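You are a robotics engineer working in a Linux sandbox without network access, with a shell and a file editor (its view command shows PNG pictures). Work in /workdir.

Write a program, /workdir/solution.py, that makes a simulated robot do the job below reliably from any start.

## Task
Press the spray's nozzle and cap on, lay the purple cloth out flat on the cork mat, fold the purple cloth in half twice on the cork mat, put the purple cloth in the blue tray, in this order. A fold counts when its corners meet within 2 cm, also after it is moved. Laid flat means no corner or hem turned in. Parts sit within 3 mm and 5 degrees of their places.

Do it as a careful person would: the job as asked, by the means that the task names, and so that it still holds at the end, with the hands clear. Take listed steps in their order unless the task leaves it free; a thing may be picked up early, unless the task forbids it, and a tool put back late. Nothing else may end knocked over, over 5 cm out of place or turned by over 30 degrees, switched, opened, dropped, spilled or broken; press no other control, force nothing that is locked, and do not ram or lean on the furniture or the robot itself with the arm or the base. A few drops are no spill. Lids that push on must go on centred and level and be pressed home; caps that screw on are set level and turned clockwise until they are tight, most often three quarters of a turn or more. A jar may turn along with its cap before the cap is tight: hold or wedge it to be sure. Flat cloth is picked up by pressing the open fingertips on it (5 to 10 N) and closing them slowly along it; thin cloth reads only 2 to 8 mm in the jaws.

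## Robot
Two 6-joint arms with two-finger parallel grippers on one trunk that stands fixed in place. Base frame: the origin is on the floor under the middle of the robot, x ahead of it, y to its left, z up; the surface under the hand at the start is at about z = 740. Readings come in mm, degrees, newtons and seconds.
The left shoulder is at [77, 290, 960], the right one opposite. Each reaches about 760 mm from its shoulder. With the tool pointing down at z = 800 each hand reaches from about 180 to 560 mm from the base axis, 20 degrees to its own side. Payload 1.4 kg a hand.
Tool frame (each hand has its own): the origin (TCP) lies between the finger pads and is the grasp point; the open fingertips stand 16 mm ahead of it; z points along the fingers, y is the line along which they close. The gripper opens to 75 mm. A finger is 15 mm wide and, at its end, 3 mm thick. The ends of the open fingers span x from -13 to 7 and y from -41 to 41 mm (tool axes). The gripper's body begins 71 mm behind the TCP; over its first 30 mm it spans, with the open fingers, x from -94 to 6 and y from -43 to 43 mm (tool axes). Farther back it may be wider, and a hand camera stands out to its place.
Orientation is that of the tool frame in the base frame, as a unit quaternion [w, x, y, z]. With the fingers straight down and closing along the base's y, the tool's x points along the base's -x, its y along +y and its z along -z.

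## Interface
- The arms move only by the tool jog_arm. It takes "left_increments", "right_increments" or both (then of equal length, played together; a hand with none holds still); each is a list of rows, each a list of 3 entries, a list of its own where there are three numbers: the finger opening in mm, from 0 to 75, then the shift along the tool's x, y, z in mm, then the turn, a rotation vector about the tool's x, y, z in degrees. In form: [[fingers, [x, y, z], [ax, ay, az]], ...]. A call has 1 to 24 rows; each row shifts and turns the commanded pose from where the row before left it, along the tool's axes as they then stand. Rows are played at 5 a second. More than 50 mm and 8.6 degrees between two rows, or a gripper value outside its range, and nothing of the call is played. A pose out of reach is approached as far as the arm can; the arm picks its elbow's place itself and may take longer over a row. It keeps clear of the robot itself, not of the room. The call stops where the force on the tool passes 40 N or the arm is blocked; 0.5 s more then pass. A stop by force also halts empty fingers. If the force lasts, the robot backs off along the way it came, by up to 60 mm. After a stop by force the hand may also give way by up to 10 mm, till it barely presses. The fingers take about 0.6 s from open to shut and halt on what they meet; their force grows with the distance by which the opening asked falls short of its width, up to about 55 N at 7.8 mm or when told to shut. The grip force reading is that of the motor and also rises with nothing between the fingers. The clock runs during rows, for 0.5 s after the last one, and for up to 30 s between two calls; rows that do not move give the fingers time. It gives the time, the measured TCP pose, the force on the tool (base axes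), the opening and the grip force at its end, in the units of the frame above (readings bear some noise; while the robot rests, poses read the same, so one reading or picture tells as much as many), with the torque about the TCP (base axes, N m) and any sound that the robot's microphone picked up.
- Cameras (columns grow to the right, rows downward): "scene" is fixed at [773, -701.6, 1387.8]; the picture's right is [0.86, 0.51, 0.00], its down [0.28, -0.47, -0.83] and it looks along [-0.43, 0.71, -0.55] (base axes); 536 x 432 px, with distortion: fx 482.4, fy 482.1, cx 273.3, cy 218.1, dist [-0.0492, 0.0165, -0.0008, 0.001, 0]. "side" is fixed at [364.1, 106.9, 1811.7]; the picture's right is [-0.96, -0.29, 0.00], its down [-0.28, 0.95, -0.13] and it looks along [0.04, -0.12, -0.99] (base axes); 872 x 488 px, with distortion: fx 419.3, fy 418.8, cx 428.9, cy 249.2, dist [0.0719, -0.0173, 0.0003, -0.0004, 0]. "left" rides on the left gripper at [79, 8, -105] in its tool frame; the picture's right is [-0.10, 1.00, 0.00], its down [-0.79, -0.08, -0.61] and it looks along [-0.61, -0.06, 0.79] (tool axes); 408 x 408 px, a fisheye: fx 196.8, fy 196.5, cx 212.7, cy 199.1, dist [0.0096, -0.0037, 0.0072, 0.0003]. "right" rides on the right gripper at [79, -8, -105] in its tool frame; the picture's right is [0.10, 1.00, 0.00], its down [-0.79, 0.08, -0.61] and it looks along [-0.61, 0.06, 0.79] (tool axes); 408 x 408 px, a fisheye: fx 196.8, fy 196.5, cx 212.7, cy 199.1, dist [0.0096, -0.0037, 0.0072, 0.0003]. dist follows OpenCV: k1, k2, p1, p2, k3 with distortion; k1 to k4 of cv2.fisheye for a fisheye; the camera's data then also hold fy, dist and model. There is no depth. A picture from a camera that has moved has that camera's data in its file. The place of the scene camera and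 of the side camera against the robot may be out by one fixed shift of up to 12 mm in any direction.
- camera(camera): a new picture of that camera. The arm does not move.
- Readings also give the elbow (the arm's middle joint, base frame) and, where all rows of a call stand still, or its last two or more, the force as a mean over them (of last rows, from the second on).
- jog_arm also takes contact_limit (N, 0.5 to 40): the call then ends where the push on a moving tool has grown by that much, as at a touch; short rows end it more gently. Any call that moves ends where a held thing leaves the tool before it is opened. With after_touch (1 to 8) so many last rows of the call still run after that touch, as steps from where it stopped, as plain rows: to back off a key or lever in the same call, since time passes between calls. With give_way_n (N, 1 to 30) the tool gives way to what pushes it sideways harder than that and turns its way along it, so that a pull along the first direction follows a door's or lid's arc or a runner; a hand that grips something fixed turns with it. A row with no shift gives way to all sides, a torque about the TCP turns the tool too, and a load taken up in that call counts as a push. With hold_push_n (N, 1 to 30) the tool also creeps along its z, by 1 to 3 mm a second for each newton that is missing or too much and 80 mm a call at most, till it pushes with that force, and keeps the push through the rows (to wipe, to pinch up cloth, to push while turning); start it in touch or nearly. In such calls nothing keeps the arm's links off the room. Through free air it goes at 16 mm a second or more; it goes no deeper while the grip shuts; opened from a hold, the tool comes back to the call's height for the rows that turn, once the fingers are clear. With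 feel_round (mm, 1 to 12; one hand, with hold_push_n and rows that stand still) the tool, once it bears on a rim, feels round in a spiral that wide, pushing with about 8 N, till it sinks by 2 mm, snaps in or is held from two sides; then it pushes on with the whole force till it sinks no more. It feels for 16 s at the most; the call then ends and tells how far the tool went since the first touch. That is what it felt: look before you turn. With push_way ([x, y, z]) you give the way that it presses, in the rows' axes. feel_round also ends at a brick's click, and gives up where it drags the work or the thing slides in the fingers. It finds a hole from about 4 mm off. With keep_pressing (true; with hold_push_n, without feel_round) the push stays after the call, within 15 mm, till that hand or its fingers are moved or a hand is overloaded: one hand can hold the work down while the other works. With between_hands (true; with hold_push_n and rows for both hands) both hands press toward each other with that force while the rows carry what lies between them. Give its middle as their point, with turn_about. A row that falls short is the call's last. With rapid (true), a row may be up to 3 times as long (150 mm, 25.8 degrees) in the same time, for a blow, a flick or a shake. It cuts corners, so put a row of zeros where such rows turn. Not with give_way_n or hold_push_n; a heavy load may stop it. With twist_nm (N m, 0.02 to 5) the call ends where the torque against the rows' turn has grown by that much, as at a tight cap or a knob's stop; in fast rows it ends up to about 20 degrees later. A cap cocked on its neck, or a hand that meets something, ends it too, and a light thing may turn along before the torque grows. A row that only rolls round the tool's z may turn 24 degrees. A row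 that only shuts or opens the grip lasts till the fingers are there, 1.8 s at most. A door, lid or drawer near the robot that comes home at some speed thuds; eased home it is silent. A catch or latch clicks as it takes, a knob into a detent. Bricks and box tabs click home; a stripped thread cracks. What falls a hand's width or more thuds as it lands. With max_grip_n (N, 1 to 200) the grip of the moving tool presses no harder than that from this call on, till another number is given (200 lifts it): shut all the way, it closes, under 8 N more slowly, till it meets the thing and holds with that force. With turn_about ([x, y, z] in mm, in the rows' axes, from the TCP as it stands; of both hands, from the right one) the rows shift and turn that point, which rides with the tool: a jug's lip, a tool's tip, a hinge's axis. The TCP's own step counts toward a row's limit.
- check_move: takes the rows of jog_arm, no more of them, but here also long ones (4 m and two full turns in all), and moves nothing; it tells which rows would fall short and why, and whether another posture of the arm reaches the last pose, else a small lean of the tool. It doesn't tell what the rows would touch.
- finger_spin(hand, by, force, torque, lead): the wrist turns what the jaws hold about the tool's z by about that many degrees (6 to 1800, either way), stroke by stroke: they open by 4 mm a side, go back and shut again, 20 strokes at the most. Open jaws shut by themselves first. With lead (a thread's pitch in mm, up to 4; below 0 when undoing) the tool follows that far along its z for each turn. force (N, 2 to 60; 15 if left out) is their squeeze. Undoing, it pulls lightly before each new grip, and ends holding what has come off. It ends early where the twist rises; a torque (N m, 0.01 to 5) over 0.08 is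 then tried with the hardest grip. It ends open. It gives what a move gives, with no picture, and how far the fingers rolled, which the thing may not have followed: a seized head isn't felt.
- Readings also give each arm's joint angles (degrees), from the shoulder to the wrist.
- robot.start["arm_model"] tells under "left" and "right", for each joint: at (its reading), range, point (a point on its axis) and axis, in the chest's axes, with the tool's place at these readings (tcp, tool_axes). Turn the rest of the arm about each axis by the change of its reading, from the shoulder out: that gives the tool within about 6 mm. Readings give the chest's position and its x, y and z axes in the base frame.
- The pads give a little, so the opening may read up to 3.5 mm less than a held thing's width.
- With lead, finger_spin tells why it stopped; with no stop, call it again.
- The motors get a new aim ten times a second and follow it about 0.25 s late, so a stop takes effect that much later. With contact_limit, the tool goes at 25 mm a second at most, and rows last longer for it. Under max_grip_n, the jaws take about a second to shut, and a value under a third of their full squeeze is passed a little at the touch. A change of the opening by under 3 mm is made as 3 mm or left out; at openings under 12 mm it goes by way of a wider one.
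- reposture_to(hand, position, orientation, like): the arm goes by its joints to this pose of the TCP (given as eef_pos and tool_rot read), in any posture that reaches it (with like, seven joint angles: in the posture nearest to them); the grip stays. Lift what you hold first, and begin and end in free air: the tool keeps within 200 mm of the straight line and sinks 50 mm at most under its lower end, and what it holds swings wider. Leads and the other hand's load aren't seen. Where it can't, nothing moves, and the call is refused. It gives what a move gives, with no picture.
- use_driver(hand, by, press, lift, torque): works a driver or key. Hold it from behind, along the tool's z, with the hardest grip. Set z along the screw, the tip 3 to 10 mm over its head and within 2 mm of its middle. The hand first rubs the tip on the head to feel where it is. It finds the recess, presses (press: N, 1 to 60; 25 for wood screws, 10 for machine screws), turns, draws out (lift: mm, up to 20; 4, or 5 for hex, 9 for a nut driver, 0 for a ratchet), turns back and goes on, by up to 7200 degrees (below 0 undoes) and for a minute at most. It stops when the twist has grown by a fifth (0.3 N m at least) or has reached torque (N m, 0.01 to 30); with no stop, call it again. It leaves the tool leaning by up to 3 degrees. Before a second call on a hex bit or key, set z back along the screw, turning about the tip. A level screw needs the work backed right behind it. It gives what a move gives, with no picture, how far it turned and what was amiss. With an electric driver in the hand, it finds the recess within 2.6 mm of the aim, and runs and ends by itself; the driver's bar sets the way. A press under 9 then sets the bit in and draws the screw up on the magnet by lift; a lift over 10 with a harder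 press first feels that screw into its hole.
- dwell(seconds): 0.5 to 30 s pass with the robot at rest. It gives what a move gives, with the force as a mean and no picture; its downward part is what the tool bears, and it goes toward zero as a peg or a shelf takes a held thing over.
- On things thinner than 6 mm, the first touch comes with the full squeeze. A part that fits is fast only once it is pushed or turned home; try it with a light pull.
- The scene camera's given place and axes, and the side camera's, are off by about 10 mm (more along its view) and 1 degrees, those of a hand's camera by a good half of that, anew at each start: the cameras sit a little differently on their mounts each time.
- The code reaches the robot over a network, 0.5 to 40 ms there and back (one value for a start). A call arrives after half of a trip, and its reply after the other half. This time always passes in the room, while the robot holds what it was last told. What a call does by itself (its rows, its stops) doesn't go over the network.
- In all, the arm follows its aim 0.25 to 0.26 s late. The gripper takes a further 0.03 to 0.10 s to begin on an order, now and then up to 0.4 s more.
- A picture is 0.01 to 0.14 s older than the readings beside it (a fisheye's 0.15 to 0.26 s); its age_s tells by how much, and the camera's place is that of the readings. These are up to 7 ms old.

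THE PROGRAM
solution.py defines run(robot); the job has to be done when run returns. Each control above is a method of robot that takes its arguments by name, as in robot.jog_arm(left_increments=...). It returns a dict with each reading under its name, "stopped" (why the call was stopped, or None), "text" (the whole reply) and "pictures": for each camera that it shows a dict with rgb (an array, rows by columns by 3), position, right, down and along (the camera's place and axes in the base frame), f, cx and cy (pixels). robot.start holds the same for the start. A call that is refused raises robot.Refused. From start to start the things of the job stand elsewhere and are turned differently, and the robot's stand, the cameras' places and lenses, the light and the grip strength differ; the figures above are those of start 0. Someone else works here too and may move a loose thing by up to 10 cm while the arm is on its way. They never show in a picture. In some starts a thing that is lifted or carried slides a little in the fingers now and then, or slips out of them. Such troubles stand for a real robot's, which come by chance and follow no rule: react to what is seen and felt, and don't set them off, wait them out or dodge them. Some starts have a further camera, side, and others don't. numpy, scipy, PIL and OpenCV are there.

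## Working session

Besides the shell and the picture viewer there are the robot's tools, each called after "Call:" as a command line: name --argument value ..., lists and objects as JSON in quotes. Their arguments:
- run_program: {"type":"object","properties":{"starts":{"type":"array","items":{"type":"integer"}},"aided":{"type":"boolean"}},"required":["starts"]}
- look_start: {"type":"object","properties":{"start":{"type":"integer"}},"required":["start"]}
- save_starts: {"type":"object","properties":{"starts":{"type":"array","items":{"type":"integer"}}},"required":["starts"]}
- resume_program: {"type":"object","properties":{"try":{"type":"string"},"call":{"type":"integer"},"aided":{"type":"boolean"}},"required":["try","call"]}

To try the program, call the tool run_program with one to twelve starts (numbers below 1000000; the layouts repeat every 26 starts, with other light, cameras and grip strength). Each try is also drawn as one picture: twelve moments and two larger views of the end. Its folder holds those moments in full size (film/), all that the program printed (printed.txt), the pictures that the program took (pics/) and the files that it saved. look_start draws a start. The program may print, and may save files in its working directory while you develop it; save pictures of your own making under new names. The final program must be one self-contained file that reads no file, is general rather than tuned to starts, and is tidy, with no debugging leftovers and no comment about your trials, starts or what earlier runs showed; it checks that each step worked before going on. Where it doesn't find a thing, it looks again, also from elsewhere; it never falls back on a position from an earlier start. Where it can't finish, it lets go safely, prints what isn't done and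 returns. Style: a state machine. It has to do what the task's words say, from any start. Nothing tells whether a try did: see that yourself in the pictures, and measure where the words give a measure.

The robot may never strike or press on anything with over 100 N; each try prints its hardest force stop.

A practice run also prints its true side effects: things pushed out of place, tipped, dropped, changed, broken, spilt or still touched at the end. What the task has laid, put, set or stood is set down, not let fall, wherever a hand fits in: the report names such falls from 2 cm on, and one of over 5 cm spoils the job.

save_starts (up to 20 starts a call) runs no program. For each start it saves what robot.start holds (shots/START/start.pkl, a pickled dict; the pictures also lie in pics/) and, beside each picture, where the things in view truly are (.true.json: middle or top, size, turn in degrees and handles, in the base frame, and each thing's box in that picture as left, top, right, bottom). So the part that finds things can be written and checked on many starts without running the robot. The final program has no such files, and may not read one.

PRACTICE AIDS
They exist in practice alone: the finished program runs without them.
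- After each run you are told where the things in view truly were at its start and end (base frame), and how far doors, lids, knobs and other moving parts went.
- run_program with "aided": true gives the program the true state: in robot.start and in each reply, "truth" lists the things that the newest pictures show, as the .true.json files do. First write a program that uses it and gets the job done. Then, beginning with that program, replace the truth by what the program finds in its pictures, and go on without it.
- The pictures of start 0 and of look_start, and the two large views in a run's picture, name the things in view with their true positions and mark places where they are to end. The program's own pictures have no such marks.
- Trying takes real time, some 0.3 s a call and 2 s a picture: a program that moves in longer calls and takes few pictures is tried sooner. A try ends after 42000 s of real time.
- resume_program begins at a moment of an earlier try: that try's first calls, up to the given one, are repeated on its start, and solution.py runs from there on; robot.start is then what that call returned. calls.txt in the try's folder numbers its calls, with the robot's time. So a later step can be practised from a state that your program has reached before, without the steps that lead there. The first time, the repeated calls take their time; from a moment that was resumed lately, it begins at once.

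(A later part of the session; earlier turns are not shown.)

```bash
cd /workdir && cat src/parts.py src/spray.py
```

```text
# ---------------------------------------------------------------- seeing the spray's parts

def teal(image):
    """How far green and blue stand above red, and the pixels of the label's and cap's colour."""
    red, green, blue = np.moveaxis(image, -1, 0)
    rise = np.minimum(green, blue) - red
    return rise, (rise > 0.27 * green + 0.012) & (np.abs(blue - green) < 0.6 * rise)


def black(image):
    """How dark each pixel is, and the pixels of the nozzle's colour."""
    return -0.35 * np.minimum(image[..., 0], 1.0), (image.max(-1) < 0.3) & (np.ptp(image, axis=-1) < 0.09)


def at_pixels(image, pixels):
    pixels = pixels.astype(np.float32).reshape(-1, pixels.shape[-2], 2)
    return cv2.remap(image.astype(np.float32), pixels[..., 0], pixels[..., 1], cv2.INTER_CUBIC, borderMode=cv2.BORDER_REPLICATE)


class Cylinder:
    """A round part of one colour, fitted to its outline in any number of views."""

    solid = True

    def __init__(self, centre, axis=UP):
        self.centre, self.axis = np.array(centre, float), axis

    def contour(self, view):
        """Points on the outline, with their outward normals and lengths in the picture."""
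        height = (view.origin - self.centre) @ self.axis
        eye = view.origin - self.centre - height * self.axis
        edge, half = np.arccos(self.radius / max(norm(eye), self.radius)), self.length / 2
        upper = 2 * np.pi - edge if self.solid and height > half else -edge
        lower = edge - 2 * np.pi if self.solid and height < -half else edge
        legs = [(edge, -half, edge, half), (edge, half, upper, half), (-edge, half, -edge, -half), (-edge, -half, lower, -half)]
        angle, offset = np.vstack([np.linspace(leg[:2], leg[2:], 16, endpoint=False) for leg in legs]).T[..., None]
        points = self.centre + offset * self.axis + self.radius * (
            np.cos(angle) * unit(eye) + np.sin(angle) * np.cross(self.axis, unit(eye)))
        pixels = view.project(points)
        normals = (np.roll(pixels, -1, 0) - np.roll(pixels, 1, 0))[:, ::-1] * [0.5, -0.5]
        return points, unit(normals) * np.sign((normals * (pixels - pixels.mean(0))).sum()), norm(normals)

    def scale(self, view):
        return view.focal[0] / norm(self.centre - view.origin)

    def scores(self, view, contrast, shifts, step):
        """How well the outline lies on the colour's edge, for each shift of the part."""
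        points, normals, lengths = self.contour(view)
        pixels, reach = view.project(points + shifts[:, None]), 0.8 + step * self.scale(view)
        rise = sum(at_pixels(contrast, pixels - gap * normals) - at_pixels(contrast, pixels + gap * normals)
                   for gap in (reach, 0.45 * reach))
        return np.tanh(np.maximum(rise, 0.0) / 0.5) @ lengths

    def fit(self, views, steps=(1.0, 0.3, 0.1), ways=np.eye(3)[:2]):
        """Slide the part along some ways, and turn it if it lies on its side, till its outline fits the views."""
        contrasts = [self.colour(view.image)[0] for view in views]
        grid = (np.indices([9] * len(ways)).reshape(len(ways), -1).T - 4) @ np.array(ways)
        grid = grid[np.argsort(norm(grid))]
        for step in steps:
            turns = [0.0] if self.upright else vec(0, -1, 1, -2, 2, -3, 3) * (25.0 if step > 3.0 else 3.0 * step)
            tried = [type(self)(self.centre, rot(2, turn) @ self.axis) for turn in turns]
            scores = np.array([sum(part.scores(view, contrast, grid * step, step) for view, contrast in zip(views, contrasts))
                               for part in tried])
            turn, shift = np.unravel_index(scores.argmax(), scores.shape)
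            self.centre, self.axis, self.score = self.centre + grid[shift] * step, tried[turn].axis, scores.max()
        return self

    def agreement(self, view):
        """The share of the outline that has the part's colour inside it and an edge on it."""
        points, normals, lengths = self.contour(view)
        contrast, mask = self.colour(view.image)
        pixels, gap = view.project(points), 1.0 + 0.8 * self.scale(view)
        inside, outside = pixels - gap * normals, pixels + gap * normals
        good = (at_pixels(contrast, inside) - at_pixels(contrast, outside) > 0.045) & (at_pixels(mask, inside - 0.5 * gap * normals) > 0.5)
        return float((good & view.shows(pixels))[0] @ lengths / lengths.sum())

    @property
    def upright(self):
        return abs(self.axis[2]) > 0.7

    @property
    def height(self):
        """The middle's height over what the part rests on."""
        return self.length / 2 if self.upright else self.radius

    @property
    def post(self):
        radius = self.radius if self.upright else np.hypot(self.radius, self.length / 2)
        return self.centre, radius, self.centre[2] + self.height

    @classmethod
    def rested(cls, views, mat, place, steps):
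        """The part near a place on the bench, standing or lying, whichever fits the views better."""
        parts = [cls(place, axis) for axis in cls.attitudes]
        for part in parts:
            for some in (steps[:2], steps[2:]):
                part.centre[2] = mat.ground(part.centre) + part.height
                part.fit(views, some)
        return max(parts, key=lambda part: part.score * (cls.favour if part.upright else 1.0))

    @classmethod
    def find(cls, views, mat, others=()):
        """The best fit among the patches of the part's colour and size on the bench, or None."""
        found, tried = [], []
        for view in views:
            _, _, stats, middles = cv2.connectedComponentsWithStats(cls.colour(view.image)[1].astype(np.uint8))
            for area, middle in zip(stats[1:, 4], middles[1:]):
                seed = cls(view.on_plane(middle, TABLE_Z + cls(np.zeros(3)).height))
                size = area / seed.scale(view) ** 2 / (2.0 * cls.radius * cls.length)
                if (0.1 < size < 2.5 and area > 12 and mat.near(seed.centre)
                        and all(norm(seed.centre - place) > cls.radius for place in tried)):
                    tried.append(seed.centre)
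                    found.append(cls.rested(views, mat, seed.centre, (cls.radius / 3.2, 2.0, 1.0, 0.5)))
        found = [part for part in found if all(norm((part.centre - other.centre)[:2]) > 0.9 * (cls.radius + other.radius) for other in others)]
        support = [np.sort([part.agreement(view) for view in views])[-2:].mean() for part in found]
        log('   find', cls.__name__, [(p.centre.round(1).tolist(), round(float(s), 2)) for p, s in zip(found, support)])
        return found[int(np.argmax(support))] if found and max(support) > cls.enough else None


class Bottle(Cylinder):
    """The bottle, known by its label."""

    name, radius, length, height, enough = "bottle", 21.2, 60.5, 43.5, 0.42
    colour, attitudes, favour, solid = staticmethod(teal), [UP], 1.0, False

    @property
    def foot(self):
        return self.centre - UP * self.height

    @property
    def post(self):
        return self.centre, self.radius + 1.0, self.foot[2] + 132.0

    def orient(self, views):
        """Find the way that the label faces."""
        normals = along(np.arange(0.0, 360.0, 10.0))
        points = self.centre + normals * self.radius + UP * np.linspace(-26.0, 26.0, 7)[:, None, None]
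        votes, seen = 0.0, 0.0
        for view in views:
            facing = np.maximum(normals @ unit(view.origin - self.centre), 0.0) * view.shows(view.project(self.centre))
            votes = votes + facing * (np.minimum(2.0 * at_pixels(teal(view.image)[1], view.project(points)).mean(0), 1.0) - 0.5)
            seen = seen + facing
        self.front = unit(votes / (seen + 0.2) @ normals)


class Fitting(Cylinder):
    """A part that is pushed on the bottle. Once it is oriented, its axis points out of its open end.

    Heights of its rim on the bottle: near the top (entry), surely on its way (guided) and home (seat).
    The fingertips take it at a height (hold) over its rim."""

    attitudes = [-UP, along(0.0)]

    def orient(self, views):
        """Tell the open end by the shade inside it. Returns whether a view showed an end well enough."""
        votes = 0.0
        for view in views:
            eye = unit(view.origin - self.centre)
            facing, near = eye @ self.axis, unit(eye - (eye @ self.axis) * self.axis)
            if abs(facing) * self.scale(view) * self.bore > 0.9 + self.bore / 6 and self.agreement(view) > 0.7:
                face = self.centre + np.sign(facing) * self.axis * self.length / 2
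                ring = along(np.arange(0.0, 360.0, 30.0))[:, :2] @ [near, np.cross(self.axis, near)]
                shade, light = (np.median(at_pixels(view.image[..., 1], view.project(points)))
                                for points in (face + 0.4 * self.bore * ring, self.lit(face, ring, near)))
                votes += np.sign(facing) * np.clip(self.shade - shade / light, -0.2, 0.2)
                log('      end', round(facing, 2), round(self.scale(view), 2), round(shade / light, 2))
        self.axis = self.axis * (-1.0 if votes < 0.0 else 1.0)
        return abs(votes) > 0.12 or (self.upright and votes == 0.0)


class Nozzle(Fitting):
    name, radius, length, bore, enough, favour, shade = "nozzle", 7.0, 16.0, 2.5, 0.6, 1.08, 0.7
    entry, guided, seat, hold, grip = 112.0, 109.0, 106.3, 3.5, 55.0
    colour = staticmethod(black)

    def lit(self, face, ring, near):
        return face + 4.5 * ring


class Cap(Fitting):
    name, radius, length, bore, enough, favour, shade = "cap", 13.0, 36.0, 12.0, 0.65, 1.0, 0.5
    entry, guided, seat, hold, grip = 116.0, 101.0, 92.0, 16.0, 30.0
    colour = staticmethod(teal)

    def lit(self, face, ring, near):
        return self.centre + near * 12.0 + np.linspace(-12.0, 12.0, 12)[:, None] * self.axis


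# ---------------------------------------------------------------- handling the spray's parts

HOLD = vec(2.0, 0.0, 9.0)
FINE_YAWS, FINE_TILTS = (grid.ravel() for grid in np.meshgrid(np.arange(-180.0, 180.0, 5.0), np.arange(-50.0, 58.0, 2.5)))
FINE = tool_axes(FINE_YAWS, FINE_TILTS)


def outward(arm, point):
    return heading(point - arm.kin.base)


def clash(posts, points, clear):
    """Whether points come near a post."""
    hit = np.zeros(points.shape[:-1], bool)
    for place, radius, top in posts.values():
        hit |= (norm((points - place)[..., :2]) < radius + clear) & (points[..., 2] < top + 3.0)
    return hit


def peek(arm, point, yaw, distance=170.0):
    """A close view of a point, as near as may be along a heading, past the bottle."""
    origin = arm.model.camera_mount()[0]
    options = []
    for more in (0.0, 50.0, 110.0, 180.0):
        points = point - POSTURES @ (origin + (distance + more) * vec(-0.36, 0.0, 0.93))
        cost = np.abs(wrap(YAWS - yaw)) + np.abs(TILTS - 25.0) + 0.25 * more + strain(arm, points, POSTURES, (0.0, -25.0))
        sight = point + (points + POSTURES @ origin - point) * np.linspace(0.1, 0.9, 9)[:, None, None]
        for place, radius, top in arm.rig.posts.values():
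            if norm((place - point)[:2]) > radius:
                cost += 150.0 * ((norm((sight - place)[..., :2]) < radius + 16.0) & (sight[..., 2] < top + 10.0)).any(0)
        cost += 1000.0 * ((points[:, 2] - lowest_tip(POSTURES) < 820.0) | clash(arm.rig.posts, points - UP * 50.0, 35.0))
        options.append((cost.min(), points[cost.argmin()], POSTURES[cost.argmin()]))
    cost, *pose = min(options, key=lambda option: option[0])
    if cost > 1000.0:
        raise Failed("the hand cannot get a close view")
    glide(arm.rig, {arm: pose})
    return arm.look()


def close_in(arm, part, goal, axes, opening=None):
    """Come straight down to a pose that goes with a part, placing the part against the hand on the way."""
    glide(arm.rig, {arm: (goal() + UP * 70.0, axes)}, None if opening is None else {arm: [opening]})
    for height in (70.0, 30.0, 0.0):
        if height < 70.0:
            arm.move(goal() + UP * height, axes, step=15.0)
        view = arm.look()
        view.origin, view.axes = arm.model.camera(arm.q)
        steep = unit(view.origin - part.centre)[2] > 0.55 or height == 70.0
        part.fit([view], (2.5, 1.0, 0.3, 0.1), np.eye(3)[:2] if steep else [axes[:, 1], UP])
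        log('      close', part.name, part.centre, round(part.agreement(view), 2), steep)
        if part.agreement(view) < part.enough - 0.25:
            raise Failed(f"the {part.name} is not where it was seen")
    return view


def across_sight(arm, part, view):
    """Two directions across a view's line of sight to a part."""
    return [arm.axes[:, 1], np.cross(arm.axes[:, 1], unit(part.centre - view.origin))]


def grasp_poses(arm, part, axes):
    """Poses that straddle a part, and what each costs. At the end of the arm's reach they take its near end."""
    tip = at_height(part.centre, part.centre[2] - part.height + (part.hold if part.upright else 3.0))
    others = {name: post for name, post in arm.rig.posts.items() if name != part.name}
    middle = tip_pose(tip, axes, HOLD)[0]
    points = np.array([middle, middle + 2.0 * UP - along(outward(arm, tip)) * (3.0 if part.upright else 0.3 * part.length)])
    cost = strain(arm, points, np.array([axes, axes]), (0.0, 30.0), -2.0, others) + [[0.0], [120.0]]
    cost += 3.0 * np.maximum(np.degrees(np.arcsin(axes[:, 2, 0])) - 30.0, 0.0)
    for side in (-1.0, 1.0):
        for spot in (vec(3.0, side * (part.radius + 10.0), 14.0), vec(-3.0, side * (part.radius + 14.0), -5.0)):
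            cost += 300.0 * clash(others, points + axes @ spot, 8.0)
    return points[cost.argmin(0), np.arange(len(axes))], cost.min(0)


def grasp(arm, part, axes):
    """Close the fingers on a part and lift it. The arm then knows the part's place in the tool's frame."""
    def goal():
        return grasp_poses(arm, part, axes[None])[0][0]

    opening = 2.0 * part.radius + 16.0 + (part.length - part.radius) * abs(part.axis @ axes[:, 1])
    close_in(arm, part, lambda: goal() + UP * (part.height + 14.0), axes, opening)
    del arm.rig.posts[part.name]
    height = arm.sink(goal(), axes, 4.0, 3.0)[1]
    view = arm.glimpse()
    part.fit([view], (0.4, 0.1), across_sight(arm, part, view))
    log('   grasp', part.centre, round(part.agreement(view), 2), arm.point - goal())
    if height > goal()[2] + 7.0 or part.agreement(view) < 0.25:
        raise Failed(f"the fingers did not come down round the {part.name}")
    arm.fingers(0.0, 4, max_grip_n=part.grip)
    view = arm.glimpse()
    if abs(arm.width - 2.0 * part.radius + 1.5) > 4.0:
        raise Failed(f"the fingers missed the {part.name}")
    part.centre = part.centre + ((arm.point - part.centre) @ arm.axes[:, 1]) * arm.axes[:, 1]
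    part.fit([view], (0.3, 0.1), across_sight(arm, part, view)[1:])
    arm.held = type(part)(arm.axes.T @ (part.centre - arm.point), arm.axes.T @ part.axis)
    arm.held.clear = part.agreement(view)
    log('   closed', arm.width, round(part.agreement(view), 2), arm.held.centre)
    arm.shift(UP * 60.0, step=15.0)


def follow_slide(arm, view):
    """Note how far the held part has slid down in the fingers. Returns whether it still sits straight in them."""
    held = arm.held
    if arm.width < 2.0 * held.radius - 5.0:
        arm.held = None
        raise Failed(f"the {held.name} slipped out of the fingers")
    part = type(held)(arm.point + arm.axes @ held.centre, arm.axes @ held.axis).fit([view], (1.5, 0.5, 0.1), [UP])
    log('      slid', arm.axes.T @ (part.centre - arm.point) - held.centre, round(part.agreement(view), 2))
    held.centre = arm.axes.T @ (part.centre - arm.point)
    return part.agreement(view) > 0.6 * held.clear


def free_spot(rig):
    """A handy spot on the mat's right half, clear of the other parts."""
    spots = rig.mat.centre + np.array([(x, y, 0.0) for x in np.arange(-140.0, 141.0, 20.0) for y in np.arange(-150.0, 1.0, 25.0)])
    return spots[(norm(spots[:, :2] - [390.0, -160.0]) + 500.0 * clash(rig.posts, spots, 110.0)
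                  + 500.0 * clash(rig.posts, spots, 50.0)).argmin()]


def set_down(arm, spot, axes):
    """Put the held part on a spot of the bench and draw the hand up."""
    height = type(arm.held)(spot, axes @ arm.held.axis).height
    over_bottle(arm, spot)
    glide(arm.rig, {arm: (spot + UP * (height + 45.0) - axes @ arm.held.centre, axes)})
    follow_slide(arm, arm.glimpse())
    goal = spot + UP * height - axes @ arm.held.centre
    arm.move(goal + UP * 14.0, axes, step=12.0)
    arm.sink(goal - UP * 8.0, axes, 3.0, 2.0)
    let_go(arm)


def put_aside(arm):
    """Stand the held part on a free spot, the same way up as it is held. Returns the spot."""
    spot, turns = free_spot(arm.rig), np.arange(-180.0, 180.0, 10.0)
    axes = rot(2, turns) @ arm.axes
    points = spot + UP * arm.held.length / 2 - axes @ arm.held.centre
    set_down(arm, spot, axes[(strain(arm, points, axes, (0.0, 50.0)) + 0.1 * np.abs(turns)).argmin()])
    return spot


def let_go(arm):
    arm.play([arm.pose] * 3, np.linspace(arm.width, min(arm.width + 20.0, OPEN), 4)[1:])
    arm.held = None
    arm.shift(UP * 50.0, step=12.0)


def turn_over(arm, part):
    """Take a part to a free spot and stand it on its open end, or else lay it so that it can be stood up next."""
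    spot = free_spot(arm.rig)
    points, costs = grasp_poses(arm, part, FINE)
    askew = np.degrees(np.arcsin(np.abs(FINE[:, :, 1] @ part.axis).clip(0.0, 1.0)))
    costs = costs + np.minimum(askew, 110.0 - askew) * 4.0
    point = spot + UP * (part.length / 2 + 2.0)
    places = strain(arm, np.tile(point, (len(FINE), 1)), FINE, (0.0, 50.0))
    picks, puts = np.argsort(costs)[:300], np.flatnonzero(places < 1000.0)
    after = np.einsum("pij,gj->gpi", FINE[puts], part.axis @ FINE[picks])
    standing = np.degrees(np.arccos(np.clip(-after[..., 2], -1.0, 1.0))) * 15.0 + 2000.0 * (askew[picks, None] > 8.0)
    lying = 400.0 + np.abs(after[..., 2]) * 2000.0 + np.abs(wrap(heading(after) - outward(arm, spot)))
    total = costs[picks, None] + places[puts] + np.minimum(standing, lying)
    pick, put = np.unravel_index(total.argmin(), total.shape)
    log('   turn', part.name, yt(FINE[picks[pick]]), yt(FINE[puts[put]]), total.min(), costs[picks[pick]], after[pick, put])
    if costs[picks[pick]] > 1000.0:
        raise Failed(f"the {part.name} is out of reach")
    grasp(arm, part, FINE[picks[pick]])
    set_down(arm, spot, FINE[puts[put]])
    return type(part)(spot + UP * 15.0, after[pick, put])


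def over_bottle(arm, goal):
    """Lift the hand over the bottle's height if the bottle is near its way."""
    way = arm.point + np.linspace(0.0, 1.0, 20)[:, None] * at_height(goal - arm.point, 0.0)
    if clash(arm.rig.posts, way - UP * 50.0, 70.0).any():
        arm.move(at_height(arm.aimed[0], 925.0), step=20.0)


def pressing_costs(arm, bottle, height, axes):
    """Costs of postures for pushing down on the bottle with the fingertips at a height over its foot.

    The push should pass near the wrist's soft joints, the elbow be well bent and the camera see the label."""
    points = tip_pose(bottle.foot + UP * height, axes, HOLD)[0]
    cost = strain(arm, points, axes, (0.0, 45.0), posts={"bottle": (bottle.centre, 22.0, bottle.foot[2] + 90.0)})
    _, _, wrist, hand = arm.kin.chain(arm.kin.inverse(points, axes))[:4]
    out = along(outward(arm, hand))
    cost += 0.5 * np.hypot(((points - wrist) * out).sum(-1), ((points - hand) * np.cross(UP, out)).sum(-1))
    cost += 2.0 * np.maximum(50.0 - arm.model.joints(points + UP * 25.0, axes)[:, 2], 0.0)
    cost += 2.0 * np.maximum(np.abs(wrap(heading(axes[:, :, 0]) - heading(bottle.front))) - 140.0, 0.0)
    return cost + 1000.0 * (axes[:, 2, 0] > 0.0)


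def push_on(arm, bottle):
    """Centre the held part over the bottle and push it home, trying spots round about. Returns whether it went on."""
    def over(height):
        return bottle.foot + UP * (height + held.length / 2) - axes @ held.centre

    held = arm.held
    upright = np.abs(FINE @ held.axis + UP).max(1)
    axes = FINE[(pressing_costs(arm, bottle, held.seat + held.hold, FINE) + 3000.0 * upright).argmin()]
    axes = from_rotvec(np.degrees(np.cross(UP, axes @ held.axis))) @ axes
    log('   push', yt(axes), heading(bottle.front))
    over_bottle(arm, bottle.centre)
    view = close_in(arm, bottle, lambda: over(held.entry + 18.0), axes)
    ahead, clear = unit(np.cross(axes[:, 1], UP)), bottle.agreement(view)
    for nudge in (0.0, 1.5, -1.5, 3.2, -3.2, 0.0):
        if not follow_slide(arm, view):
            return False
        goal = over(held.seat - 6.0) + ahead * nudge
        misalign(arm, held, bottle)
        push, touch, snapped = arm.sink(goal, axes, 3.5, 2.5)
        height = touch
        log('   touched', touch - over(held.entry)[2])
        if not snapped:
            push, height, snapped = arm.sink(goal, axes, 14.0, 2.0, onward=True)
        if not snapped and push > 10.0 and height < max(min(touch - 1.0, over(held.guided + 3.0)[2]), over(held.guided)[2]):
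            push, height, snapped = arm.sink(goal, axes, 28.0, 2.0, onward=True)
        log('   pushed', nudge, push, height - touch, height - over(held.seat)[2], snapped)
        st('pushed', held.name, 'bottle')
        if snapped or push > 20.0 and follow_slide(arm, arm.glimpse()) and height < over(held.guided)[2]:
            return True
        arm.play([arm.pose])
        arm.move(over(held.entry + 24.0), axes, step=8.0)
        arm.sink(over(held.entry + 16.0), axes, 4.0, 3.0)
        view = arm.glimpse()
        if bottle.fit([view], (1.0, 0.3, 0.1)).agreement(view) < 0.5 * clear:
            raise Failed("the bottle has moved")
    return False


def press_home(arm, bottle, kind):
    """Press on a part that sits too high on the bottle with the shut fingertips."""
    def over(height):
        return tip_pose(bottle.foot + UP * (height + kind.length), axes, vec(4.0, 0.0, 15.0))[0]

    axes = FINE[pressing_costs(arm, bottle, kind.seat + kind.length, FINE).argmin()]
    close_in(arm, bottle, lambda: over(kind.entry + 16.0), axes, 0.0)
    arm.sink(over(kind.seat - 6.0), axes, 32.0, 2.0)
    arm.play([arm.pose])
    arm.shift(UP * 50.0, step=12.0)
```

```bash
cd /workdir && cat src/job.py src/exp_job.py src/dev.py src/clothsee.py; cat tools/dev.sh tools/build.sh tools/brief.sh tools/ck.py
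```

```text
# ---------------------------------------------------------------- the job

class Job:
    """The state machine. Each state does one step, checks it and returns the next state."""

    # Places over the mat's middle (x, y outward, z) and postures (yaw, tilt, lean) from which a hand sees the mat.
    SIGHTS = [(-80, 250, 250, -20, 0, 0), (-20, 150, 200, -60, 15, 0), (40, 130, 185, 20, 25, 10), (-60, 110, 130, -90, -15, 10),
              (-60, 120, 230, 40, -10, -15), (60, 200, 220, -30, 35, 0), (-110, 170, 185, -30, 10, -20)]
    # Places (x, y from the mat's middle) and postures (yaw, tilt) from which the right hand sees the spray's parts.
    LOOKOUTS = [(-150, -230, -15, 0), (-40, -330, 35, 20), (0, -150, -45, 20), (60, -200, -10, 35), (-100, -100, 0, 10),
                (-100, -380, 60, -5), (-140, -140, -70, -15)]

    def __init__(self, robot):
        self.rig = Rig(robot)
        self.left, self.right = self.rig.arms
        self.loose = [Nozzle, Cap]
        self.bottle = self.part = None
        self.visits = {}

    def count(self, name, most):
        """Count one more go at something, and give up if there have been too many."""
        self.visits[name] = self.visits.get(name, 0) + 1
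        if self.visits[name] > most:
            raise GiveUp(f"{name} did not work in {most} goes")
        return self.visits[name]

    def calibrate(self):
        """Find the mat, and fit both arms' models and the fixed cameras to it."""
        rig = self.rig
        self.count("finding the mat", 3)
        rig.mat = Mat.find([View(rig.picture(name)) for name in rig.fixed])
        if rig.mat is None:
            raise Failed("the mat is not to be seen")
        middle = vec(np.clip(rig.mat.centre[0], 420.0, 470.0), *rig.mat.centre[1:])
        glide(rig, {arm: home(arm) for arm in rig.arms}, {arm: [OPEN] for arm in rig.arms})
        for arm in rig.arms:
            side = arm.kin.sign
            for x, y, z, yaw, tilt, lean in self.SIGHTS:
                pose = middle + vec(x, side * y, z), tool_axes(side * yaw, tilt, side * lean)
                if arm.margin(*pose) > 2.0:
                    glide(rig, {arm: pose})
                    arm.look()
            glide(rig, {arm: home(arm)})
            if len(arm.model.poses) < 4:
                raise Failed(f"the {arm.side} hand's camera does not show the mat")
        return self.find_parts

    def find_parts(self):
        """Look over the bench for the bottle and the loose parts."""
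        rig, arm, kind = self.rig, self.right, self.loose[0]
        go = self.count(f"putting the {kind.name} on", 9)
        views = [rig.look("scene")]
        views = views if rig.fixed["scene"] is not None else []
        wanted = [Bottle] + [kind for kind in self.loose[::-1] if not isinstance(arm.held, kind)]
        rig.posts = {}
        for x, y, yaw, tilt in self.LOOKOUTS:
            pose = vec(max(min(rig.mat.centre[0], 500.0) + x, 290.0), rig.mat.centre[1] + y, 985.0), tool_axes(yaw, tilt)
            if strain(arm, *pose) < 1000.0:
                glide(rig, {arm: pose}, None if arm.held else {arm: [OPEN]})
                views.append(arm.look())
            if len(views) > 3:
                found = {}
                for each in wanted:
                    found[each] = each.find(views, rig.mat, [part for part in found.values() if part])
                if all(found.values()):
                    break
        st('found', 'bottle', 'nozzle', 'cap')
        rig.posts = {part.name: part.post for part in found.values() if part}
        if found[Bottle] is None:
            raise Failed("the bottle is not to be seen standing on the bench")
        self.bottle, self.part = found[Bottle], found.get(kind)
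        self.bottle.orient(views)
        return self.push_part if arm.held else self.inspect_part if self.part else self.check_part

    def inspect_part(self):
        """See from close by how the part rests."""
        arm, part, views = self.right, self.part, []
        out = outward(arm, part.centre)
        for turn in (-35.0, 35.0, None, 90.0, -90.0):
            turn = wrap(2.0 * (heading(self.part.axis) - out)) / 2.0 if turn is None else turn
            views.append(peek(arm, part.centre, out + turn))
            if len(views) > 1:
                self.part = type(part).rested(views, self.rig.mat, part.centre, (3.5, 1.5, 0.5, 0.2))
                log('   inspect', self.part.centre, self.part.axis, [round(self.part.agreement(view), 2) for view in views])
                st('seen', part.name)
                if max(self.part.agreement(view) for view in views[-2:]) < 0.6:
                    raise Failed(f"the {part.name} is not where it was seen")
                if self.part.orient(views):
                    self.rig.posts[part.name] = self.part.post
                    return self.take_part if self.part.axis[2] < -0.7 else self.turn_part
        raise Failed(f"the {part.name}'s open end is not to be seen")

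    def turn_part(self):
        self.count(f"standing the {self.part.name} up", 8)
        self.part = turn_over(self.right, self.part)
        return self.inspect_part

    def take_part(self):
        """Pick the standing part up with a tilt of the hand that also suits the push."""
        arm, part = self.right, self.part
        picks = grasp_poses(arm, part, FINE)[1] + 0.1 * np.abs(wrap(FINE_YAWS - outward(arm, part.centre)))
        puts = pressing_costs(arm, self.bottle, part.seat + part.hold, FINE)
        costs = picks + puts.reshape(-1, 72).min(1).repeat(72) + np.abs(FINE_TILTS - 10.0)
        log('   take', yt(FINE[costs.argmin()]), costs.min(), picks[costs.argmin()])
        awkward = costs.min() > puts.min() + 100.0 or FINE_TILTS[costs.argmin()] > max(FINE_TILTS[puts.argmin()], 10.0) + 16.0
        if awkward and norm(part.centre - free_spot(self.rig)) > 80.0:
            self.count(f"fetching the {part.name}", 4)
            grasp(arm, part, FINE[(picks + np.abs(FINE_TILTS - 10.0)).argmin()])
            self.part = type(part)(put_aside(arm) + UP * part.height)
            return self.inspect_part
        grasp(arm, part, FINE[costs.argmin()])
        return self.push_part

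    def push_part(self):
        if not push_on(self.right, self.bottle):
            put_aside(self.right)
            raise Failed("the part did not go on the bottle")
        let_go(self.right)
        return self.check_part

    def check_part(self):
        """Measure how high the part sits on the bottle."""
        arm, bottle, kind = self.right, self.bottle, self.loose[0]
        views = [peek(arm, bottle.foot + UP * 80.0, outward(arm, bottle.centre) + turn) for turn in (55.0, -55.0)]
        bottle.fit(views, (3.0, 1.0, 0.3, 0.1))
        self.rig.posts["bottle"] = bottle.post
        seat = bottle.foot + UP * (kind.seat + kind.length / 2)
        part = kind(seat + UP * 8.0, -UP).fit(views, (3.5, 1.0, 0.3, 0.1), [UP])
        proud = part.centre[2] - seat[2]
        log('RESULT', kind.name, part.centre - seat, [round(each.agreement(view), 2) for view in views for each in (part, bottle)])
        st('end', kind.name, 'bottle')
        if max(part.agreement(view) for view in views) < 0.45:
            raise Failed(f"the {kind.name} is not on the bottle")
        if proud > 1.8 and self.count(f"pressing the {kind.name} home", 99) <= 3:
            press_home(arm, bottle, kind)
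            return self.check_part
        if proud > 3.0:
            raise GiveUp(f"the {kind.name} sits {proud:.0f} mm too high")
        self.loose.pop(0)
        return self.find_parts if self.loose else None

    def recover(self):
        """Get the hands clear after a step that did not work, and start again from what is to be seen."""
        for arm in self.rig.arms:
            if arm.held is None and arm.width < 30.0:
                arm.fingers(arm.width + 20.0, 3)
            if arm.point[2] < 940.0:
                arm.move(at_height(arm.point, min(arm.point[2] + 100.0, 950.0)), arm.axes, step=15.0)
        return self.calibrate if self.bottle is None and self.rig.mat is None else self.find_parts
def tw(n): return world(T(n)['centre'])
def st(tag,*names):
    if MATTRUE[0] is None: return
    log('   ',tag,[(n,tw(n).round(1).tolist(),T(n).get('yaw'),T(n).get('tilt')) for n in names if any(n in k for k in W[0].truth)])
def misalign(arm,held,bottle):
    if MATTRUE[0] is None: return
    believed=arm.point+arm.axes@held.centre-bottle.centre; true=tw(held.name)-tw('bottle')+UP*13.5
    e=true-believed; a=unit(np.cross(arm.axes[:,1],UP))
    log('   MISALIGN ahead',round(e@a,1),'side',round(e@arm.axes[:,1],1),'z',round(e[2],1),yt(arm.axes))
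def experiment(w,rig,extra):
    if rig is None: job=Job(w); w.rig=job.rig; name='calibrate'
    else: job,name=extra
    name=globals().get('FORCE') or name
    state=getattr(job,name)
    while state and state.__name__ not in STOP:
        log('STATE',state.__name__)
        try: state=state()
        except (Failed,w.Refused) as e:
            log('FAILED',e); state=job.recover
        if state and state.__name__ in CHECK: checkpoint(state.__name__,(job,state.__name__))
    log('END',job.visits)
import pickle,os,io,builtins,traceback
np.set_printoptions(precision=1,suppress=True,linewidth=160)
_log=open('dev.txt','w')
NCALL=[0];CALLS=[]
def log(*a):
    print(f'[{NCALL[0]}]',*[np.round(x,2) if isinstance(x,float) else x for x in a],file=_log,flush=True)
class Wrap:
    def __init__(s,robot): s.r=robot;s.start=robot.start;s.Refused=robot.Refused;s.truth={};s.note(robot.start);s.pics=[];s.rig=None
    def note(s,r):
        for t in r.get('truth') or []:
            if 'centre' in t or t['name'] not in s.truth: s.truth[t['name']]=t
    def __getattr__(s,n):
        def f(**k):
            r=getattr(s.r,n)(**k);NCALL[0]+=1;s.note(r)
            if n!='camera': CALLS.append((NCALL[0],n,k,{a:b for a,b in r.items() if a not in('pictures','truth','text')}))
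            if r.get('stopped'): log('STOP',n,r['stopped'])
            for l in r.get('text','').split('\n'):
                if l and not l.startswith(('t:','left_','right_','chest','left joints','right joints','stopped in row','stops so far','hardest press')) and n!='camera': log('TEXT',l[:300])
            return r
        return f
SHOTS=[]
_View=View
class View(_View):
    def __init__(s,p):
        super().__init__(p); s.pic=p; s.n=NCALL[0]; s.tag=''
        w=W[0]
        if w is not None:
            s.truth=dict(w.truth)
            if w.rig is not None and w.rig.mat is not None: s.arms={a.side:(a.pose,a.width,a.q,a.model.camera_mount()) for a in w.rig.arms}
        SHOTS.append(s)
W=[None]
def dump():
    rig=W[0].rig
    pickle.dump(({a:b for a,b in W[0].start.items() if a not in('pictures','truth','text')},CALLS),open('calls.pkl','wb'))
    pickle.dump(dict(mat=(rig.mat.centre,rig.mat.axes) if rig and rig.mat else None,shots=[{k:v for k,v in s.__dict__.items() if k in('pic','n','tag','truth','arms','origin','axes','mount')} for s in SHOTS]),open('shots.pkl','wb'))
def T(name):
    return [t for n,t in W[0].truth.items() if name in n][0]
def world(p):
    m=W[0].rig.mat
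    return m.centre+(np.array(p,float)-MATTRUE[0])@m.axes.T
MATTRUE=[None]
class _P(pickle.Pickler):
    def persistent_id(s,o): return 'robot' if o is W[0] else None
    def reducer_override(s,o):
        if isinstance(o,type) and globals().get(o.__name__) is o and o.__name__ in MINE: return _cls,(o.__name__,)
        return NotImplemented
def _cls(n): return globals()[n]
def _enc(o,seen):
    if o is W[0]: return ('@robot',)
    if isinstance(o,type): return ('@cls',o.__name__)
    if type(o).__name__ in MINE:
        if id(o) in seen: return ('@ref',id(o))
        seen.add(id(o)); return ('@obj',type(o).__name__,id(o),_enc({k:v for k,v in o.__dict__.items() if k not in('reply','pic','truth')},seen))
    if isinstance(o,dict): return ('@dict',[(_enc(k,seen),_enc(v,seen)) for k,v in o.items()])
    if isinstance(o,list): return [_enc(v,seen) for v in o]
    if isinstance(o,tuple): return ('@tup',[_enc(v,seen) for v in o])
    return o
def _dec(o,seen):
    if isinstance(o,list): return [_dec(v,seen) for v in o]
    if isinstance(o,tuple):
        if o[0]=='@robot': return W[0]
        if o[0]=='@cls': return globals()[o[1]]
        if o[0]=='@ref': return seen[o[1]]
        if o[0]=='@tup': return tuple(_dec(v,seen) for v in o[1])
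        if o[0]=='@dict': return {_dec(k,seen):_dec(v,seen) for k,v in o[1]}
        x=seen[o[2]]=object.__new__(globals()[o[1]]);x.__dict__.update(_dec(o[3],seen));return x
    return o
class _Mine:
    def __contains__(s,n): return isinstance(globals().get(n),type) and getattr(globals()[n],'__module__','')==Rig.__module__ and n!='Wrap'
MINE=_Mine()
def checkpoint(name,extra=None):
    rig=W[0].rig
    rig.left.play([None])
    pickle.dump((_enc((rig,extra),set()),NCALL[0],MATTRUE[0],W[0].truth),open(f'ck_{rig.reply["t"]:.1f}.pkl','wb'))
    log('CHECKPOINT',name,'t',rig.reply['t'],'call',NCALL[0])
def begin(robot):
    W[0]=w=Wrap(robot)
    if robot.start['t']>0:
        import glob
        fs=sorted(glob.glob(f'/workdir/runs/*/ck_{robot.start["t"]:.1f}.pkl'))
        for f in fs[::-1]:
            st,NCALL[0],MATTRUE[0],tr=pickle.load(open(f,'rb'))
            rig,extra=_dec(st,{})
            if norm(rig.right.kin.forward(rig.right.q)[0]-robot.start['right_eef_pos'])<1.5: break
        else: raise SystemExit('no checkpoint '+str(fs))
        w.truth={**tr,**w.truth};w.rig=rig;[a.resync(False) for a in rig.arms];rig.reply=robot.start
        return rig,extra
    if 'cork mat' in w.truth: MATTRUE[0]=np.array(w.truth['cork mat']['top'])
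    return None,None
def run(robot):
    rig,extra=begin(robot)
    try: experiment(W[0],rig,extra)
    except Exception:
        log(traceback.format_exc()); print('EXC',traceback.format_exc()[-100:])
    finally: dump()


# ---------------------------------------------------------------- seeing the cloth

def purple(image):
    """How purple each pixel is, from 0 to 1."""
    red, green, blue = np.moveaxis(image, -1, 0)
    return np.clip((np.minimum(red, blue) - green) / (red + green + blue + 0.08) / 0.07, 0.0, 1.0)


class TopMap:
    """A plan of the bench at 1 mm a cell; rows run along x and columns along y."""

    def __init__(self, low, high):
        self.low = np.asarray(low, float)[:2]
        x, y = np.meshgrid(np.arange(low[0], high[0]), np.arange(low[1], high[1]), indexing="ij")
        self.xy = np.stack([x, y], -1)

    def of(self, view, image, z):
        return view.sample(image, np.dstack([self.xy, np.full(self.xy.shape[:2], z)]))


def cloth_map(views, plan, z=MAT_Z + 2.0):
    """Cells that some view shows purple and none shows as bare bench, mat or tray."""
    cloth, bare = [], []
    for view in views:
        score = purple(view.image)
        red, green, blue = np.moveaxis(view.image, -1, 0)
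        open_ground = (view.image.max(-1) > 0.55) | (red > 1.5 * blue + 0.05)
        cloth.append(plan.of(view, score, z))
        bare.append(plan.of(view, (1.0 - score) * open_ground.astype(np.float32), z))
    return (np.max(cloth, axis=0) > 0.5) & (np.max(bare, axis=0) < 0.5)


class Outline:
    """The cloth's outline on the bench, as points 1 mm apart, with its convex corners."""

    def __init__(self, mask, plan):
        contour = max(cv2.findContours(mask.astype(np.uint8), cv2.RETR_EXTERNAL, cv2.CHAIN_APPROX_NONE)[0], key=len)
        points = ndimage.gaussian_filter1d(contour[:, 0, ::-1] + plan.low, 1.5, axis=0, mode="wrap")
        points = np.vstack([points, points[:1]])
        length = np.concatenate([[0.0], np.cumsum(norm(np.diff(points, axis=0)))])
        steps = np.arange(0.0, length[-1], 1.0)
        self.points = np.column_stack([np.interp(steps, length, column) for column in points.T] + [0 * steps + MAT_Z])
        self.area = cv2.contourArea(contour)
        self.centre = at_height(plan.xy[mask].mean(0), MAT_Z)
        if self.turning(20).sum() < 0:
            self.points = self.points[::-1]
        turning = self.turning(22)
        peaks = (turning == ndimage.maximum_filter1d(turning, 41, mode="wrap")) & (turning > 28.0)
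        self.corners = [Corner(self, index) for index in np.flatnonzero(peaks)]

    def turning(self, reach):
        ahead = np.roll(self.points, -reach, 0) - self.points
        return wrap(heading(ahead) - heading(np.roll(ahead, reach, 0)))

    def stretch(self, first, last):
        return self.points[np.arange(first, last) % len(self.points)]


class Corner:
    """A convex corner of the outline: its point, its inner angle and the direction into the cloth."""

    def __init__(self, outline, index):
        self.index = index
        self.point = outline.points[index]
        back, ahead = outline.stretch(index - 40, index - 8)[::-1], outline.stretch(index + 8, index + 40)
        self.sides = [unit(side[16:].mean(0) - side[:16].mean(0)) for side in (back, ahead)]
        self.angle = np.degrees(np.arccos(np.clip(self.sides[0] @ self.sides[1], -1.0, 1.0)))
        self.inward = unit(unit(back.mean(0) - self.point) + unit(ahead.mean(0) - self.point))
#!/bin/bash
# usage: dev.sh "python settings"   (dev build of the state machine)
cd /workdir; (cat src/kin.py src/view.py src/calib.py src/arm.py src/plan.py src/parts.py src/spray.py src/clothsee.py src/cloth.py src/job.py src/dev.py src/exp_base.py src/exp_job.py; echo "STOP=();CHECK=()"; echo "$1") > solution.py; python3 -m py_compile solution.py
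#!/bin/bash
# usage: build.sh exp_file   (dev build)
cd /workdir; cat src/kin.py src/view.py src/calib.py src/arm.py $(for f in $EXTRA; do echo src/$f.py; done) src/dev.py src/exp_base.py $1 > solution.py; python3 -m py_compile solution.py
#!/bin/bash
# usage: brief.sh RUN regex [maxlines]
for d in /workdir/runs/$1*; do echo "== $(basename $d)"; grep -E "$2" $d/dev.txt | sed -e 's/  */ /g; s/np.float64//g' | cut -c1-${W:-150} | head -${3:-40}; done
from common import *
import os
_cwd=os.getcwd(); os.chdir('/tmp'); exec(open('/workdir/solution.py').read()); os.chdir(_cwd)
def log(*a): print(*[np.round(x,2) if isinstance(x,float) else x for x in a])
def ck(run,k=-1):
    fs=sorted(glob.glob(f'/workdir/runs/{run}/ck_*.pkl'),key=lambda f:float(f.split('ck_')[1][:-4]))
    s,n,MATTRUE[0],tr=pickle.load(open(fs[k],'rb')); rig,extra=_dec(s,{}); return rig,extra
def shots(run):
    d=pickle.load(open(glob.glob(f'/workdir/runs/{run}')[0]+'/shots.pkl','rb'));out=[]
    for s in d['shots']:
        v=_View(s['pic']);v.__dict__.update(s);v.bgr=np.ascontiguousarray(s['pic']['rgb'][...,::-1]);out.append(v)
    mat=Mat(d['mat'][0],0);mat.axes=d['mat'][1]
    return out,mat
def tru(v,mat,name,key='centre'):
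    t=[t for n,t in v.truth.items() if name in n][0]
    return mat.centre+(np.array(t[key],float)-v.truth['cork mat']['top'])@mat.axes.T
def over(v,part,col,im,k=3):
    for p in v.project(part.contour(v)[0]): cv2.circle(im,tuple(np.int32((p+.5)*k)),1,col,-1)
def crop(v,parts,half=70,k=3):
    im=cv2.resize(v.bgr,None,fx=k,fy=k,interpolation=cv2.INTER_CUBIC)
    for p,c in zip(parts,[(0,0,255),(0,255,0),(255,0,0)]): over(v,p,c,im,k)
    u,w=np.int32(v.project(parts[0].centre)*k); im=cv2.copyMakeBorder(im,*[half*k]*4,0)
    return im[w:w+2*half*k,u:u+2*half*k].copy()
```

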